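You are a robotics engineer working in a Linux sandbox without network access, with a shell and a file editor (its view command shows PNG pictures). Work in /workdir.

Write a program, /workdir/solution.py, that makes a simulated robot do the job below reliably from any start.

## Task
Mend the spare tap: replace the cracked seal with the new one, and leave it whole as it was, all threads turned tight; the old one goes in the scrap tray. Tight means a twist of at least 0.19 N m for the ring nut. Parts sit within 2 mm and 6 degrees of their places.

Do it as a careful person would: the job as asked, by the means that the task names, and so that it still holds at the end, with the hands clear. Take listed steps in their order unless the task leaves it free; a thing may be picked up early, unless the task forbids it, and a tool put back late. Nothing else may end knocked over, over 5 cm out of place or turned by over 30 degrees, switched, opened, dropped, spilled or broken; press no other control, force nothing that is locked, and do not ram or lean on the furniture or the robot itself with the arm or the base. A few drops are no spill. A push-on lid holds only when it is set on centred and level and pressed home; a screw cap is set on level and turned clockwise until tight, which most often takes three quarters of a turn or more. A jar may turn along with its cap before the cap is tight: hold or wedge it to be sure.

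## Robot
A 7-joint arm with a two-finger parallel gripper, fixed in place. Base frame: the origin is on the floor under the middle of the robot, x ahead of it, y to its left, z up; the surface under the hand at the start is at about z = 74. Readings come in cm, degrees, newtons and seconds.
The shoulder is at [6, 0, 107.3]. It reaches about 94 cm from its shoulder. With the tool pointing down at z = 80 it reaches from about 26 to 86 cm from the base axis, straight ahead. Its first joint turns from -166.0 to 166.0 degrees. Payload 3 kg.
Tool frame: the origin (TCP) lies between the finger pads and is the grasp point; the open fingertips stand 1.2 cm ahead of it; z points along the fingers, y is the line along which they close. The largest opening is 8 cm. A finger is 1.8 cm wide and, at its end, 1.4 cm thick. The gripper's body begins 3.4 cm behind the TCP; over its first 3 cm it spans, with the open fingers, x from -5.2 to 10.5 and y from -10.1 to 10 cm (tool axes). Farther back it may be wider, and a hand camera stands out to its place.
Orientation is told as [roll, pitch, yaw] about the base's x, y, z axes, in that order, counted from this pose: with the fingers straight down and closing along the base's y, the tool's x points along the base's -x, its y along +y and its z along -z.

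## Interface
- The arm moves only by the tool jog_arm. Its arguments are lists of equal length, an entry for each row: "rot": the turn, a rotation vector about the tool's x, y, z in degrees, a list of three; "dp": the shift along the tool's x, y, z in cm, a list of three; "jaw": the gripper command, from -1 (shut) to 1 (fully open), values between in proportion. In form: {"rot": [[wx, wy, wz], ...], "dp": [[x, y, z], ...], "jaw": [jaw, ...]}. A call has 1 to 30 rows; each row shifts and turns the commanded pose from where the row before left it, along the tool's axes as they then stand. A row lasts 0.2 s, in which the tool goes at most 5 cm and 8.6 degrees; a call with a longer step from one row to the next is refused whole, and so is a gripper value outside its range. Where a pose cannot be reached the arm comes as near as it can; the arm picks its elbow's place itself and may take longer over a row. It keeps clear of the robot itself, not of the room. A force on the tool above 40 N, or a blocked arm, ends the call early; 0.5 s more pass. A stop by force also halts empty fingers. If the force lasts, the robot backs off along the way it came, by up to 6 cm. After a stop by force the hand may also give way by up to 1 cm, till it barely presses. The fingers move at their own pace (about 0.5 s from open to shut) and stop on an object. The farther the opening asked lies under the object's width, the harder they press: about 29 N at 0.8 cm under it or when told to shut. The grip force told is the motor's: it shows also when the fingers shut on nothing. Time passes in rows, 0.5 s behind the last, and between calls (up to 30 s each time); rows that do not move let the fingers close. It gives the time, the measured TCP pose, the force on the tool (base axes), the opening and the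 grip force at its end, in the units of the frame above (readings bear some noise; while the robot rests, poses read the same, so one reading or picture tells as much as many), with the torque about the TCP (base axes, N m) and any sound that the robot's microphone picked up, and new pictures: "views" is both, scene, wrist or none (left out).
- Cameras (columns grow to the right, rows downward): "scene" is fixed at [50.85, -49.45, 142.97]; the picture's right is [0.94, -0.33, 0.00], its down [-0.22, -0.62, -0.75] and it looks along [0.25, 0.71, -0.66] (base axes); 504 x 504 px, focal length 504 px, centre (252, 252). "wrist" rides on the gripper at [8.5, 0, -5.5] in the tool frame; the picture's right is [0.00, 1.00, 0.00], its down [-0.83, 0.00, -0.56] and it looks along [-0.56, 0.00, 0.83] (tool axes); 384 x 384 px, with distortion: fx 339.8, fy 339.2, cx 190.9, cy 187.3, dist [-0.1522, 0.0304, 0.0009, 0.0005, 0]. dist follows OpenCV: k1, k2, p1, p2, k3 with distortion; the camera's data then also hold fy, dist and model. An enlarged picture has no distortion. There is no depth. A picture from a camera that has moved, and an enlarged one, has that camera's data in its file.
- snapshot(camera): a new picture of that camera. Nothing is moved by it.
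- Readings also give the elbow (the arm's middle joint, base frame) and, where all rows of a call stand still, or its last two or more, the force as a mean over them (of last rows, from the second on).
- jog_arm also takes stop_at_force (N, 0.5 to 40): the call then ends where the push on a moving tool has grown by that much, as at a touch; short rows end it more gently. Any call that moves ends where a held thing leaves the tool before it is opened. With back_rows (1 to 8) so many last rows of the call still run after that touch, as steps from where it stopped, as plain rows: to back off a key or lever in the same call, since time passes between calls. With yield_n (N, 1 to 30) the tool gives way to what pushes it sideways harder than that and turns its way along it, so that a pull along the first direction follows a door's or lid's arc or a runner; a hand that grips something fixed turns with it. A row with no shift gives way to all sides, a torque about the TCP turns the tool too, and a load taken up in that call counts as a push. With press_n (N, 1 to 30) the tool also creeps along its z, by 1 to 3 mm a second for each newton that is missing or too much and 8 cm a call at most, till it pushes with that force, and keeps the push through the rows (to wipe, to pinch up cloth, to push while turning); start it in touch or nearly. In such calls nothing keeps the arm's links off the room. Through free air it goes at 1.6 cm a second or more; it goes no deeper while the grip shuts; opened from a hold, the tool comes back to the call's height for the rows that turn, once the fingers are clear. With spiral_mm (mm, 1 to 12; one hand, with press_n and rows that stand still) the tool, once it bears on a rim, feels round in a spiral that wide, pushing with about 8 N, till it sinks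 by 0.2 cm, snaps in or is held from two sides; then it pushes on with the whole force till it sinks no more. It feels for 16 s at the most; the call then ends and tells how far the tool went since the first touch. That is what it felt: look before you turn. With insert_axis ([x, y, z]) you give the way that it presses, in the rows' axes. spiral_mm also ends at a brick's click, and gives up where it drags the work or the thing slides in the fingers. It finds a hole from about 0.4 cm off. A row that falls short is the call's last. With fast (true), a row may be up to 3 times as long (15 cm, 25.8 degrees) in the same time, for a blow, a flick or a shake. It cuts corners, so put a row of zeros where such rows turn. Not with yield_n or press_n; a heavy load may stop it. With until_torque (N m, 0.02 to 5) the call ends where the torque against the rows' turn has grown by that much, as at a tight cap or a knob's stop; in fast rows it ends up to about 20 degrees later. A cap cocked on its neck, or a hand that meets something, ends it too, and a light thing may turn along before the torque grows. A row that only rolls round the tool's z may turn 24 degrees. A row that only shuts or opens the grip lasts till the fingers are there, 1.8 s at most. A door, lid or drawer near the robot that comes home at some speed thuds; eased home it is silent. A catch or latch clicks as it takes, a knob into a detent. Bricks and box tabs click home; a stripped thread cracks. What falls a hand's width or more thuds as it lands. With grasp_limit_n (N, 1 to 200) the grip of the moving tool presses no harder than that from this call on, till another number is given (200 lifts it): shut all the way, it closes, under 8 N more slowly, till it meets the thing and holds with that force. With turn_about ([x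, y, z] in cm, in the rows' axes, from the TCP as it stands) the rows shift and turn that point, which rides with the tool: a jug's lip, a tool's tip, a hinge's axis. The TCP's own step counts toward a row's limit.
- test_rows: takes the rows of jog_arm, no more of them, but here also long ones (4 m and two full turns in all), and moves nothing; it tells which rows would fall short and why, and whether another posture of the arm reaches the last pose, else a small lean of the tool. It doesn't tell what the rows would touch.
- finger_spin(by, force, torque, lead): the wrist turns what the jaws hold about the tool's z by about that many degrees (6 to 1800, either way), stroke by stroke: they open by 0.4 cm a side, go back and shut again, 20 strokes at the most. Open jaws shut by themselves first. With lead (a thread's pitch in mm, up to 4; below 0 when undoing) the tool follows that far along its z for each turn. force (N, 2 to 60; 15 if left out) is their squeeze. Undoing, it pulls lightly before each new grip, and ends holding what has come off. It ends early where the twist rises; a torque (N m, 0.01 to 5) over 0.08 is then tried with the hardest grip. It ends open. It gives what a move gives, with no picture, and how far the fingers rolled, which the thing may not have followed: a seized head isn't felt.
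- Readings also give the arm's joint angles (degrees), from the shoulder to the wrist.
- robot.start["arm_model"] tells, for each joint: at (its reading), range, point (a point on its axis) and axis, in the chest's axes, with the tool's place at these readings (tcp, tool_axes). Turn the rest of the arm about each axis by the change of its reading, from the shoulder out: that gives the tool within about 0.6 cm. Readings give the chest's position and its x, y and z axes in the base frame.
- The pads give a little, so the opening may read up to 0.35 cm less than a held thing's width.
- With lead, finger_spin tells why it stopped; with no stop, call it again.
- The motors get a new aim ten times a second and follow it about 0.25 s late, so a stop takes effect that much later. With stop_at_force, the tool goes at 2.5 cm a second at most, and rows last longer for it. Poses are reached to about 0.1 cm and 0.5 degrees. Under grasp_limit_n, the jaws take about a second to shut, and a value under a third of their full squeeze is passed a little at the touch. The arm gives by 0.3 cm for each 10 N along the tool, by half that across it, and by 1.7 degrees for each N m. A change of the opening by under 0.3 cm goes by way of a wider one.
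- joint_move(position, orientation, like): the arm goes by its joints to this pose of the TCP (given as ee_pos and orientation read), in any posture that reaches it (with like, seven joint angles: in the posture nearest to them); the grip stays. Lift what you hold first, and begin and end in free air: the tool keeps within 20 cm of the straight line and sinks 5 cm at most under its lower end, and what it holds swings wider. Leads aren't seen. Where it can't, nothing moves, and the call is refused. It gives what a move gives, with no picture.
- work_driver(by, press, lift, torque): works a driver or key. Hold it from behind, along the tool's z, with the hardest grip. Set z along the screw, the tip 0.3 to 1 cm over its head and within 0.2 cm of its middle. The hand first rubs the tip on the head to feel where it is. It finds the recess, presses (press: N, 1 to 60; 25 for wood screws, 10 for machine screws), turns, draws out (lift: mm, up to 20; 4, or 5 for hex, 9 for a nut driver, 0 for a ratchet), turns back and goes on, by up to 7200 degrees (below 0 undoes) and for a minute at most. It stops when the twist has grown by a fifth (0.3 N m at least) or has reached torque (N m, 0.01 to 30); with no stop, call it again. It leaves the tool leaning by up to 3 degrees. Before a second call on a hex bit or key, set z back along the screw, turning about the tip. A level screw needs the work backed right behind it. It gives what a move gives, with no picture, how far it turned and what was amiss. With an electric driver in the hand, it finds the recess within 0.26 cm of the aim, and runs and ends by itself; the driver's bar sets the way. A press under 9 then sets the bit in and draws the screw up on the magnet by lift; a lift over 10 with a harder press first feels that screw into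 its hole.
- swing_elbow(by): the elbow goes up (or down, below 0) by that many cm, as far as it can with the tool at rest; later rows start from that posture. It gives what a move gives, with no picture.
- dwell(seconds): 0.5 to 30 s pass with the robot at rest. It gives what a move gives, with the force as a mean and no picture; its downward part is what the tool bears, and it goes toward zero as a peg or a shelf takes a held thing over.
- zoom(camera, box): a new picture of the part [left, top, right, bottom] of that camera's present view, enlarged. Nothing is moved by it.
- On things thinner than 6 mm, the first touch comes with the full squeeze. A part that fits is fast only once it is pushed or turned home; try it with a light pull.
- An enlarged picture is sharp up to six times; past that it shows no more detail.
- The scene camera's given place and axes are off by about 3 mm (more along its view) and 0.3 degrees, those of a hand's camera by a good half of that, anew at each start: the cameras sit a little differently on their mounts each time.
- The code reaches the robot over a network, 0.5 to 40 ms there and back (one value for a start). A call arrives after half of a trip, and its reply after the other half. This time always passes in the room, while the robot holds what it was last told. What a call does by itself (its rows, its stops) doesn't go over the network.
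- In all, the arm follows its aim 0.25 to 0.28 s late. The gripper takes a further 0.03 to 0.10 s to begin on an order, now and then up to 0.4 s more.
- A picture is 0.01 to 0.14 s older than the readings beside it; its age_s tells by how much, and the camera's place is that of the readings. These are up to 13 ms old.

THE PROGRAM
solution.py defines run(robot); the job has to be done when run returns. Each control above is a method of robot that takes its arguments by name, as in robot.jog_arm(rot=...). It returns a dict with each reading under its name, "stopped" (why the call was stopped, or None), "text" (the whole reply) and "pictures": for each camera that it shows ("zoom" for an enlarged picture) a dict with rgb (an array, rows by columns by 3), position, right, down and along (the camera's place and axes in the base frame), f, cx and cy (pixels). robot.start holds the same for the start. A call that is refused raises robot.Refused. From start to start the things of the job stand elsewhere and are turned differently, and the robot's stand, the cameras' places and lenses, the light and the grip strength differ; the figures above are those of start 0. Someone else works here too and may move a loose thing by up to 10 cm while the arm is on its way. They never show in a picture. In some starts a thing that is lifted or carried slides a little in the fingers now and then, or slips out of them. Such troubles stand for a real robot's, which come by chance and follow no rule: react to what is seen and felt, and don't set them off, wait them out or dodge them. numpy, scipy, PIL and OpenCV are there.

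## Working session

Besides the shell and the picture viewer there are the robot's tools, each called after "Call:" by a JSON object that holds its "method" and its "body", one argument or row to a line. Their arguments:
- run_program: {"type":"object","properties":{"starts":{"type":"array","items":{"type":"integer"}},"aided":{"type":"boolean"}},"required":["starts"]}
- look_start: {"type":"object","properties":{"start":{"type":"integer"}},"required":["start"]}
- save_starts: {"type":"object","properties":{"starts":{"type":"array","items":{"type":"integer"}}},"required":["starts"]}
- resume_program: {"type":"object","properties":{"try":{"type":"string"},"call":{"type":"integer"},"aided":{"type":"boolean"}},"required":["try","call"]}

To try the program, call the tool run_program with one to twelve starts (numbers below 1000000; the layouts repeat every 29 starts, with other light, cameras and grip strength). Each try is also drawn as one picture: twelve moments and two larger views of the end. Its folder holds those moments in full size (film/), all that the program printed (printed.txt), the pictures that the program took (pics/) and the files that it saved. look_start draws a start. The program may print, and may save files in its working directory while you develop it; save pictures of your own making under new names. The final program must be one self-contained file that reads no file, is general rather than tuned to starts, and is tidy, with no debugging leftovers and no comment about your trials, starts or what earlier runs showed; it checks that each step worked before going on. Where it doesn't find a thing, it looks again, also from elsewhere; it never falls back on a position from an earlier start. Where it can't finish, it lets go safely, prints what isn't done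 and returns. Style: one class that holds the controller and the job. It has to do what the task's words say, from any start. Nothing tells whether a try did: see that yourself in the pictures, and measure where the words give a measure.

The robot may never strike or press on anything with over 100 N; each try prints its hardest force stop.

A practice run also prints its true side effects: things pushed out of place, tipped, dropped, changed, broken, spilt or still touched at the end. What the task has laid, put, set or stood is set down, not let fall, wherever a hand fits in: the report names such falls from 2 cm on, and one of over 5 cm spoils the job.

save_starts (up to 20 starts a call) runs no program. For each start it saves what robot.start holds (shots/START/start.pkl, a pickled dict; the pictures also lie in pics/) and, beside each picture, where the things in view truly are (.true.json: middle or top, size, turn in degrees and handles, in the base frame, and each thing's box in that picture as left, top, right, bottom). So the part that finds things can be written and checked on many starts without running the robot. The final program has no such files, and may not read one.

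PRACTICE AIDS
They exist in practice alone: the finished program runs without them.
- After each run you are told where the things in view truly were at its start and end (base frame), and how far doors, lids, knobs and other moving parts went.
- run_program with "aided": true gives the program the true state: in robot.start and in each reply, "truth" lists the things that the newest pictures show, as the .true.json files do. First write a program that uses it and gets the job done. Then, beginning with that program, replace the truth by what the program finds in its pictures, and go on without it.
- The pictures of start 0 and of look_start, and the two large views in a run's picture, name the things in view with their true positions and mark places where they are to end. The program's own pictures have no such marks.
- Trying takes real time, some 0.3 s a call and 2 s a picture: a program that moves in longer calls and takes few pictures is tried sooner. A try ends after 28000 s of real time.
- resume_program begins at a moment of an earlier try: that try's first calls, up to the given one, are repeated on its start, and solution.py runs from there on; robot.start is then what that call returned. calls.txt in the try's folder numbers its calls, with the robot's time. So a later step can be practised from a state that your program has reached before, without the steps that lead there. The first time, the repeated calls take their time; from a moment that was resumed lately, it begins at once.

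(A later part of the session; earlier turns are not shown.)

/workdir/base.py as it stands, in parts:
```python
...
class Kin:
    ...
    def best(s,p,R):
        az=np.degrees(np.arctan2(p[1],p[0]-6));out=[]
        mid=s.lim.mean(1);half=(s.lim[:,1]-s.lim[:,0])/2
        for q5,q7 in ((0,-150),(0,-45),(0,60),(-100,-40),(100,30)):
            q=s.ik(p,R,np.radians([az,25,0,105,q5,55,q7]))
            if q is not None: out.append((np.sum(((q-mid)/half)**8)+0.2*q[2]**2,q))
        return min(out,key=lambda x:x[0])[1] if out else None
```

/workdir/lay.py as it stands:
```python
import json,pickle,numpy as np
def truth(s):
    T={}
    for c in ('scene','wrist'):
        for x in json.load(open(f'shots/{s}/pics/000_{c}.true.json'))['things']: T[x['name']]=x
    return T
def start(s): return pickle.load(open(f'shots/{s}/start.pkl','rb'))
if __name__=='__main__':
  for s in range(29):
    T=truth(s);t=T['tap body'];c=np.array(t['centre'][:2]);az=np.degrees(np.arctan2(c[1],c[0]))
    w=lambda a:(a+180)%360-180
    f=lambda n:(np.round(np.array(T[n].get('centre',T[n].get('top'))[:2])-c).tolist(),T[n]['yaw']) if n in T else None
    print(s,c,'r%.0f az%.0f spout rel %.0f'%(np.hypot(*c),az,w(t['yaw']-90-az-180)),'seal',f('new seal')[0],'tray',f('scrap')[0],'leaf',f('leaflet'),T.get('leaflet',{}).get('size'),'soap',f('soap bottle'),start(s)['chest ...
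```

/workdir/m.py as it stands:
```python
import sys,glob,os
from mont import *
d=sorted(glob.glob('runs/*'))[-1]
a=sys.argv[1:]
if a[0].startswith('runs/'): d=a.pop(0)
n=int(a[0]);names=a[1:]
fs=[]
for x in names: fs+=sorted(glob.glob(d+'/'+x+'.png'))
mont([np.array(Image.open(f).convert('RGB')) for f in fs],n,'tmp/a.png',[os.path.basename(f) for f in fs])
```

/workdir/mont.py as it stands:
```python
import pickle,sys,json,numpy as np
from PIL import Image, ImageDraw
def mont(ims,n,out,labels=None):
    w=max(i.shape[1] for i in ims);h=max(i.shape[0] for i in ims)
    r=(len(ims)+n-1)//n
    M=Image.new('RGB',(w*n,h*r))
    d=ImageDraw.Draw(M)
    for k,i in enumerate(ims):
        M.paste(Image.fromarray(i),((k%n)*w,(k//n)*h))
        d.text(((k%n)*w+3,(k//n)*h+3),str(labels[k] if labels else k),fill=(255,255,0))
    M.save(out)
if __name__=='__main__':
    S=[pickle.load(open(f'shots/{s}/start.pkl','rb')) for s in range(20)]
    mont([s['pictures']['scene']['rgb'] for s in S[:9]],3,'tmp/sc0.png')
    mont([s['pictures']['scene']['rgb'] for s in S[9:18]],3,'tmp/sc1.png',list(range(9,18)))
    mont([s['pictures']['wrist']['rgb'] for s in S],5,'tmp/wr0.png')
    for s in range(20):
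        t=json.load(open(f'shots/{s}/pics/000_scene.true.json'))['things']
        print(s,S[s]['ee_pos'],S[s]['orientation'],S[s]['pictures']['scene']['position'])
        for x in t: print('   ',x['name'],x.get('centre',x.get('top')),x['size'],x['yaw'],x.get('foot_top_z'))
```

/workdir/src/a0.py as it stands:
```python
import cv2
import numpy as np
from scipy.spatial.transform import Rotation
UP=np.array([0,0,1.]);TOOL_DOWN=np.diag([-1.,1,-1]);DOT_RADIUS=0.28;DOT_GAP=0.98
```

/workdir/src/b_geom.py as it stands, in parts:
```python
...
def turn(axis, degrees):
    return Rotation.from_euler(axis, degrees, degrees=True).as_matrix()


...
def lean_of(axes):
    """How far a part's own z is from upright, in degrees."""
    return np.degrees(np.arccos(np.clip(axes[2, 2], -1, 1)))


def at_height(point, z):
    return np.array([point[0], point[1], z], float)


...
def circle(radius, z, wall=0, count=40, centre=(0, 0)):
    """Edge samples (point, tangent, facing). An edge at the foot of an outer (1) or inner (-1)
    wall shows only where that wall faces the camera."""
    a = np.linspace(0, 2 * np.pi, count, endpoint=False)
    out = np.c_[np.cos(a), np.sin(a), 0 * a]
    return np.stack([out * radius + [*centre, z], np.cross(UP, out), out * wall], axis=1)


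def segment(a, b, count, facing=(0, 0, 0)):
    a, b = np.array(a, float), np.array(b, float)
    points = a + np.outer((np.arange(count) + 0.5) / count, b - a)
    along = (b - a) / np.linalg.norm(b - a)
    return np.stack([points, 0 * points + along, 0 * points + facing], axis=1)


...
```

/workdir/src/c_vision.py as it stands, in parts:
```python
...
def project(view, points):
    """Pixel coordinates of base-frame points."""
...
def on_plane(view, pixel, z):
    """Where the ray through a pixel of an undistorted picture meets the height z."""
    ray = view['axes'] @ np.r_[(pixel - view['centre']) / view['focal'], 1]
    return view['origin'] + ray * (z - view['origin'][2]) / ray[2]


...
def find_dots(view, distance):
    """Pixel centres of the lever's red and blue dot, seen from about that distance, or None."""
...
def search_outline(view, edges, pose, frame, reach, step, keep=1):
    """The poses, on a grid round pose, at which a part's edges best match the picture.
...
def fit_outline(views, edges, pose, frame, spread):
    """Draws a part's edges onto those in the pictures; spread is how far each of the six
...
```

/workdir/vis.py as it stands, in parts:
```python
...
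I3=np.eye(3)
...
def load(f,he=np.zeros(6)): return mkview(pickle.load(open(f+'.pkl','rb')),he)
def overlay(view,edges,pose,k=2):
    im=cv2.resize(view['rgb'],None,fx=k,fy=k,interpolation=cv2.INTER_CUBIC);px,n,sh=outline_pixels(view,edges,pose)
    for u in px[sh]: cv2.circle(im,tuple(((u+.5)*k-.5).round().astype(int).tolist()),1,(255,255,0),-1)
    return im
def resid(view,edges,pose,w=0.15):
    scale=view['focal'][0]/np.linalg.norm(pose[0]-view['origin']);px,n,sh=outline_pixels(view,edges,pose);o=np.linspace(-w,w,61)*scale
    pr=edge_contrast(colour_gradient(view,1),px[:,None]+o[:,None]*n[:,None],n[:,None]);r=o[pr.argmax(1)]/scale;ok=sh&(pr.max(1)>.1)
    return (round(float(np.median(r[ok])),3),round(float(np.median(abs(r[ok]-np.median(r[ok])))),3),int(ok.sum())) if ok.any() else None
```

View /workdir/tmp/a.png

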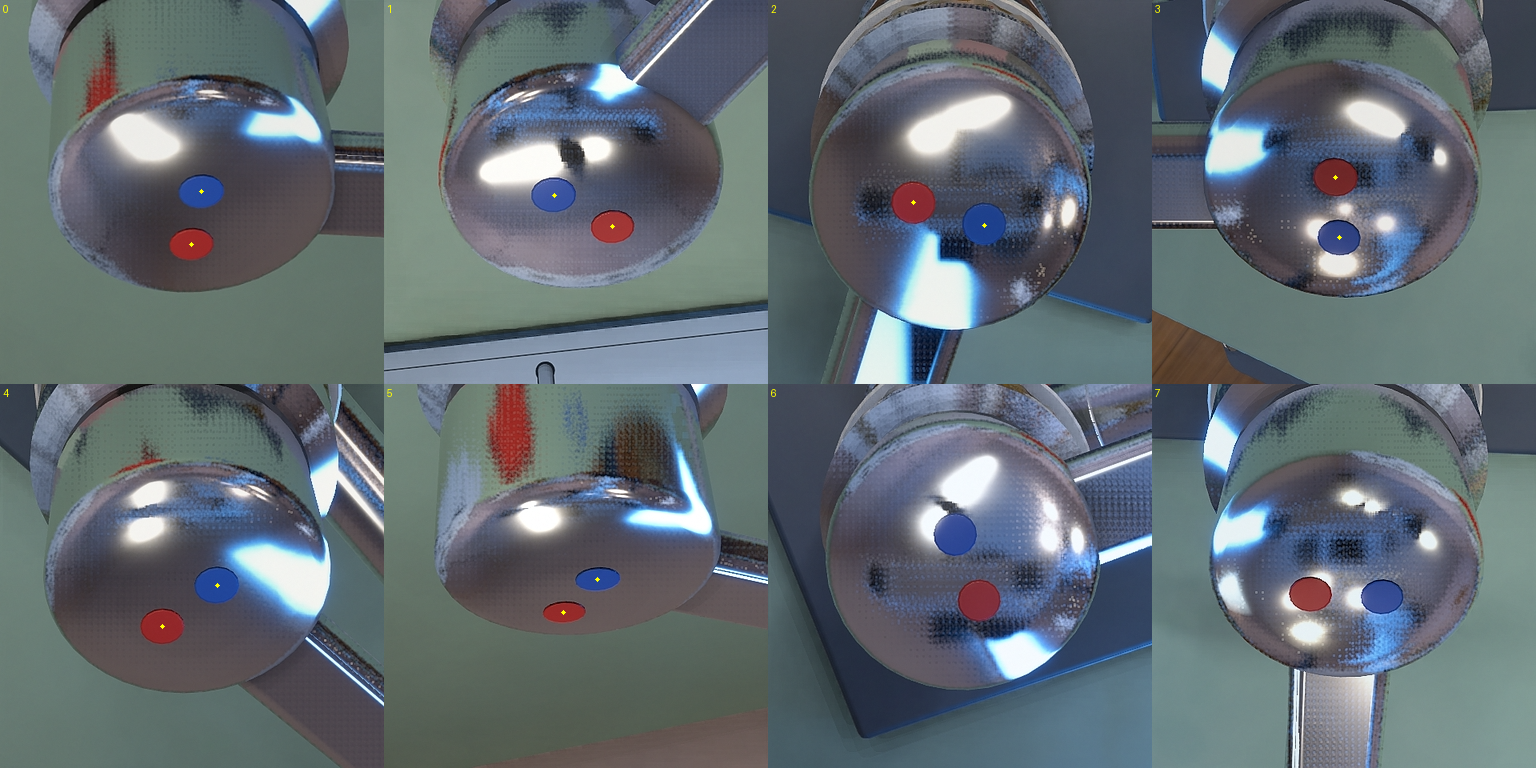

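```bash
cd /workdir && cat > t11.py <<'E'
from vis import *
from lay import *
from scipy.optimize import least_squares
print({(start(s)['pictures']['wrist']['f'],start(s)['pictures']['wrist']['cx']) for s in range(29)},{start(s)['pictures']['scene']['f'] for s in range(29)})
for s in (0,2,7,8,15,25):
    d=f'runs/017_start{s}';T=json.load(open(d+'/truth.json'));obs=[];A=np.array(T['tap body']['centre']);A[2]=91.6
    for i in range(6):
        v=load(f'{d}/c{i}');D=find_dots(v,np.linalg.norm(A-v['origin']))
        if D is not None: obs.append((v,D))
    for sf in (1e-4,.03):
      def res(x,pr=True):
        out=[]
        for v,D in obs:
            w=dict(v,origin=v['origin']+v['axes']@x[6:9],axes=v['axes']@Rotation.from_rotvec(x[9:12],degrees=True).as_matrix(),focal=v['focal']*(1+x[12]))
            e=(project(w,x[:6].reshape(2,3))-D)*np.linalg.norm(A-v['origin'])/v['focal'][0]
            out+=list((e[0]+e[1])/2/.02)+list((e[0]-e[1])/.003)
        return np.r_[out,x[6:12]/[.2,.2,.6,.2,.2,.2],x[12]/sf] if pr else np.array(out)
      r=least_squares(res,np.r_[A,A+.1,np.zeros(7)]);x=r.x
      print(s,'chi %.1f'%(2*r.cost),x[6:],'z %.3f sep %.3f'%((x[2]+x[5])/2,np.linalg.norm(x[:3]-x[3:6])))
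E
python3 t11.py
```

```text
{(339.8, 190.9)} {194.7, 678.6, 550.5, 456.1, 683.5, 652.5, 687.6, 527.1, 593.8, 657.3, 563.8, 692.4, 503.6, 505.9, 666.0, 603.5, 572.0}
0 chi 6.6 [ 0.008  0.09  -0.299  0.143  0.175  0.093  0.   ] z 91.593 sep 0.995
0 chi 6.5 [ 0.009  0.088 -0.298  0.141  0.172  0.092  0.006] z 91.591 sep 0.989
2 chi 136.4 [ 0.129 -0.018 -0.397 -0.016  0.076  0.062 -0.   ] z 91.619 sep 1.007
2 chi 136.2 [ 0.131 -0.019 -0.394 -0.012  0.077  0.067 -0.013] z 91.618 sep 1.020
7 chi 97.5 [ 0.077 -0.278 -0.083  0.012 -0.062  0.113 -0.   ] z 91.480 sep 1.020
7 chi 97.0 [ 0.08  -0.278 -0.082  0.03  -0.07   0.116 -0.019] z 91.478 sep 1.039
8 chi 77.6 [-0.091 -0.104 -0.232 -0.113 -0.272 -0.05  -0.   ] z 91.536 sep 0.983
8 chi 77.6 [-0.092 -0.105 -0.232 -0.112 -0.273 -0.051 -0.005] z 91.535 sep 0.987
15 chi 14.9 [-0.064 -0.098 -0.147 -0.152  0.173  0.041  0.   ] z 91.529 sep 0.990
15 chi 14.9 [-0.064 -0.097 -0.147 -0.151  0.173  0.041  0.001] z 91.529 sep 0.988
25 chi 44.4 [-0.205  0.044  0.348  0.246  0.364  0.126  0.   ] z 91.803 sep 0.984
25 chi 44.3 [-0.205  0.044  0.348  0.246  0.364  0.127  0.004] z 91.803 sep 0.980
```

```bash
cd /workdir && cat > t12.py <<'E'
from vis import *
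ims=[]
def go(f,parts,c_tool=None,world=None,reach=(.8,.6,.8,0,0,0),spread=(.3,.3,.3,1,2,0)):
    v=load('runs/'+f);E=np.concatenate([circle(*p) for p in parts])
    pose=(v['tcp']+v['R']@c_tool if world is None else np.array(world,float),I3)
    y=v['R'][:,1];F=np.array([np.cross(y,UP),y,UP]).T
    pose=search_outline(v,E,pose,F,reach,(.1,.1,.1,1,1,1))[0];pose,sh=fit_outline([v],E,pose,F,spread)
    print(f,'tool',v['R'].T@(pose[0]-v['tcp']),'w',pose[0],'lean %.1f sh %.2f'%(lean_of(pose[1]),sh),[resid(v,circle(*p),pose) for p in parts])
    ims.append(overlay(v,E,pose))
COVER=[(1.85,1.4),(1.2,1.4),(2.35,.8,1),(2.35,0,1)]
NUT=[(2.35,1.7),(1.2,1.7),(2.35,0,1)]
RING=[(2.55,1),(2.1,1),(2.55,0,1),(2.1,0,-1)]
go('005_start1/w4',COVER,[0,0,1.3])
v=load('runs/016_start1/w0');go('016_start1/w0',COVER,world=at_height(on_plane(v,np.array([180,205.]),75.4),74))
go('008_start1/w0',NUT,[0,0,1.8])
go('014_start1/w4',NUT,[0,0,1.6])
v=load('runs/013_start1/w1');go('013_start1/w1',RING,world=v['tcp']+v['R']@[-.6,0,.9]-.5*UP)
v=load('runs/014_start1/w1');go('014_start1/w1',RING,world=on_plane(v,np.array([191,168.]),v['tcp'][2]+2.2)-UP)
mont(ims,3,'tmp/a.png')
E
python3 t12.py
```

```text
005_start1/w4 tool [-0.039 -0.023  1.508] w [66.133 26.785 94.342] lean 0.6 sh 0.53 [(-0.035, 0.03, 39), (0.038, 0.013, 38), (0.06, 0.02, 13), (-0.025, 0.01, 15)]
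016_start1/w0 tool [-0.039  0.177 14.022] w [ 57.777 -20.246  73.997] lean 0.9 sh 0.61 [(-0.032, 0.032, 40), (0.068, 0.027, 40), (-0.007, 0.033, 14), (0.055, 0.02, 14)]
008_start1/w0 tool [-0.336 -0.091  2.543] w [65.86  26.414 95.782] lean 1.0 sh 0.59 [(-0.005, 0.015, 39), (-0.027, 0.045, 40), (0.0, 0.01, 15)]
014_start1/w4 tool [-0.385  0.     1.879] w [65.698 26.879 93.152] lean 0.3 sh 0.79 [(0.0, 0.01, 40), (-0.005, 0.03, 40), (0.005, 0.01, 15)]
013_start1/w1 tool [-1.478  0.068  1.575] w [68.323  3.496 91.321] lean 2.2 sh 0.68 [(-0.04, 0.025, 33), (0.105, 0.045, 39), None, (0.005, 0.01, 31)]
014_start1/w1 tool [4.788 0.016 0.576] w [61.725 44.907 96.102] lean 0.6 sh 0.58 [(-0.05, 0.045, 40), (0.033, 0.023, 40), None, (0.025, 0.035, 33)]
```

View /workdir/tmp/a.png

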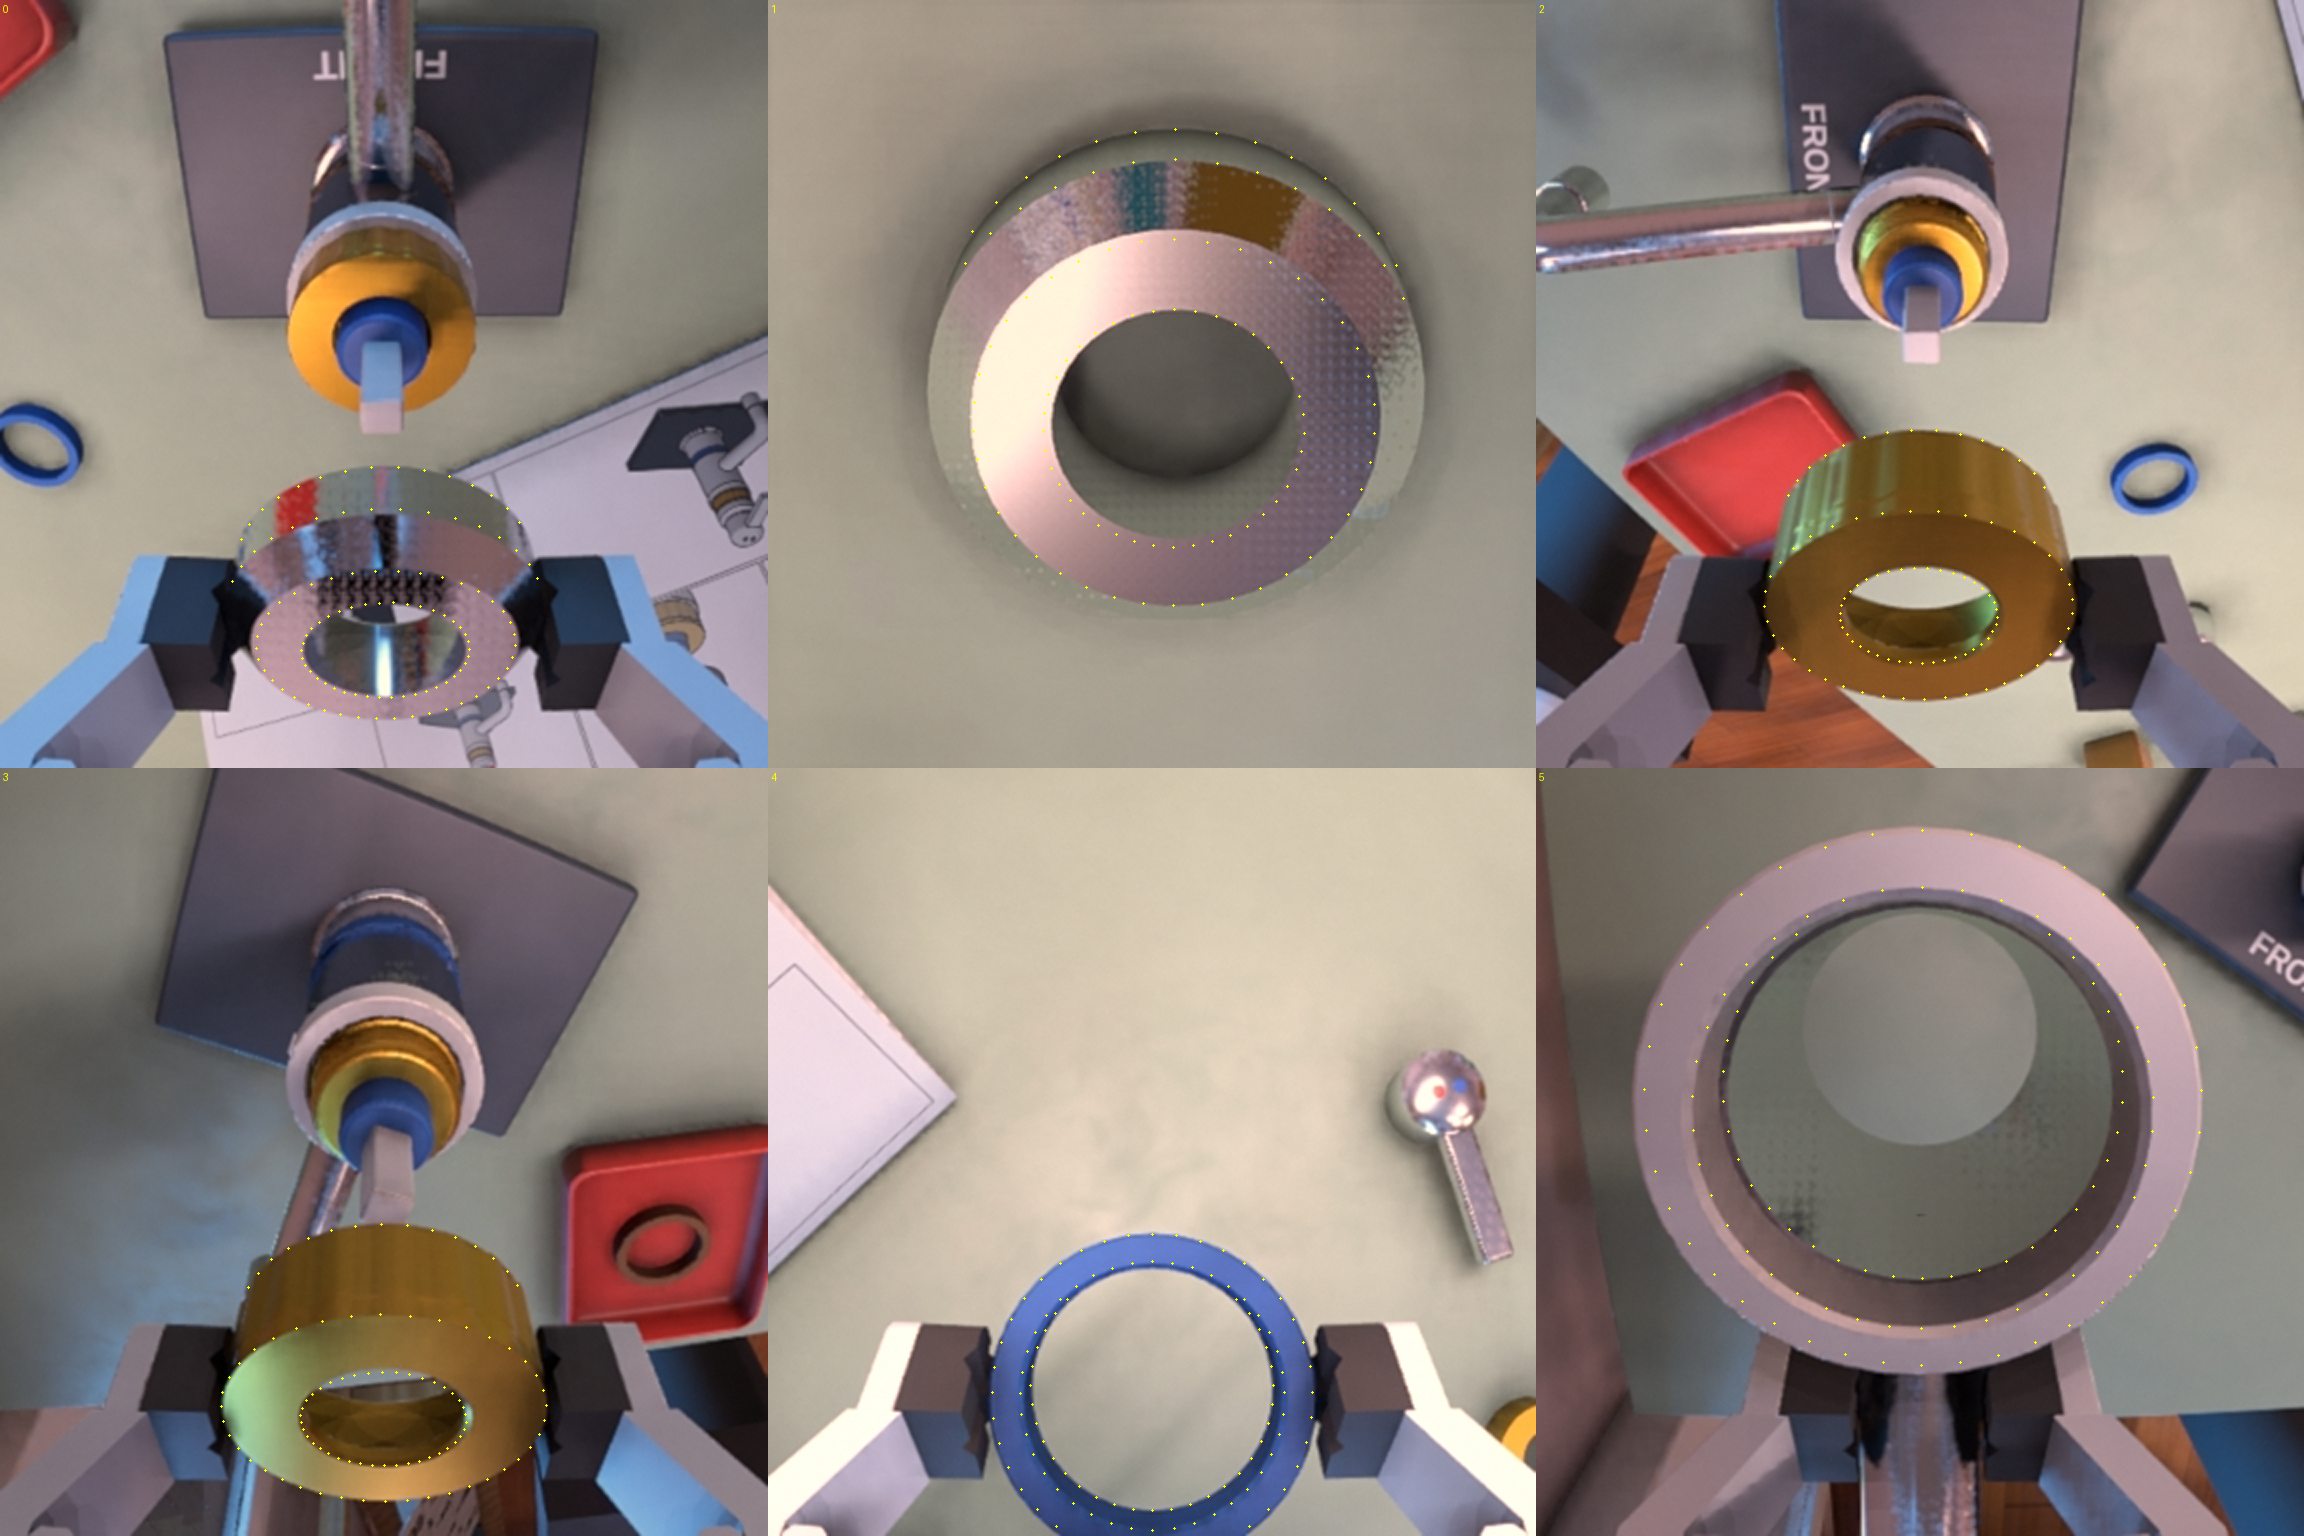

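```bash
cd /workdir && cat > t13.py <<'E'
from vis import *
HE=pickle.load(open('tmp/he017.pkl','rb'))
ims=[]
for s in (0,2,8,15):
    d=f'runs/017_start{s}';T=json.load(open(d+'/truth.json'));A=np.array(T['tap body']['centre']);A[2]=88.8;ph=T['tap body']['yaw']-90
    V=[load(f'{d}/f{i}',HE[s]) for i in range(6)];F=turn('z',ph)
    parts=[segment((-4.5,.75,0),(-.2,.75,0),20),segment((-4.5,-.75,0),(-.2,-.75,0),20),segment((0,-.55,0),(0,.55,0),10)]
    E=np.concatenate(parts);best=None
    for z in np.arange(1,3,.25):
      for pit in (-8,-4,0,4):
        p,sh=fit_outline(V,E,(A+F@[7.6,0,z],F@turn('y',pit)),F,[.3,.2,.3,0,3,1])
        if best is None or sh>best[0]: best=(sh,p)
    sh,p=best;print(s,F.T@(p[0]-A),F.T@p[1][:,0],sh,[resid(V[2],e,p) for e in parts])
    if s==2: ims=[overlay(v,E,p) for v in V]
mont(ims,3,'tmp/a.png')
E
python3 t13.py; python3 m.py runs/004_start1 3 'h*' 'w*'; cp tmp/a.png tmp/b.png; python3 t13.py >/dev/null
```

```text
0 [7.467 0.044 1.42 ] [ 0.999 -0.001 -0.048] 0.6666666666666666 [(0.03, 0.08, 20), (-0.092, 0.052, 20), (0.008, 0.013, 10)]
2 [ 7.59  -0.045  1.752] [ 0.999 -0.027 -0.041] 0.6133333333333333 [(0.105, 0.045, 20), (0.15, 0.0, 20), (0.107, 0.042, 8)]
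8 [ 7.507 -0.064  1.708] [ 0.996 -0.02  -0.082] 0.65 [(-0.092, 0.025, 20), (0.105, 0.01, 20), (0.07, 0.01, 3)]
15 [7.651 0.087 1.752] [ 0.999  0.01  -0.038] 0.7333333333333333 [(0.018, 0.04, 20), (0.058, 0.072, 20), (0.09, 0.057, 10)]
```

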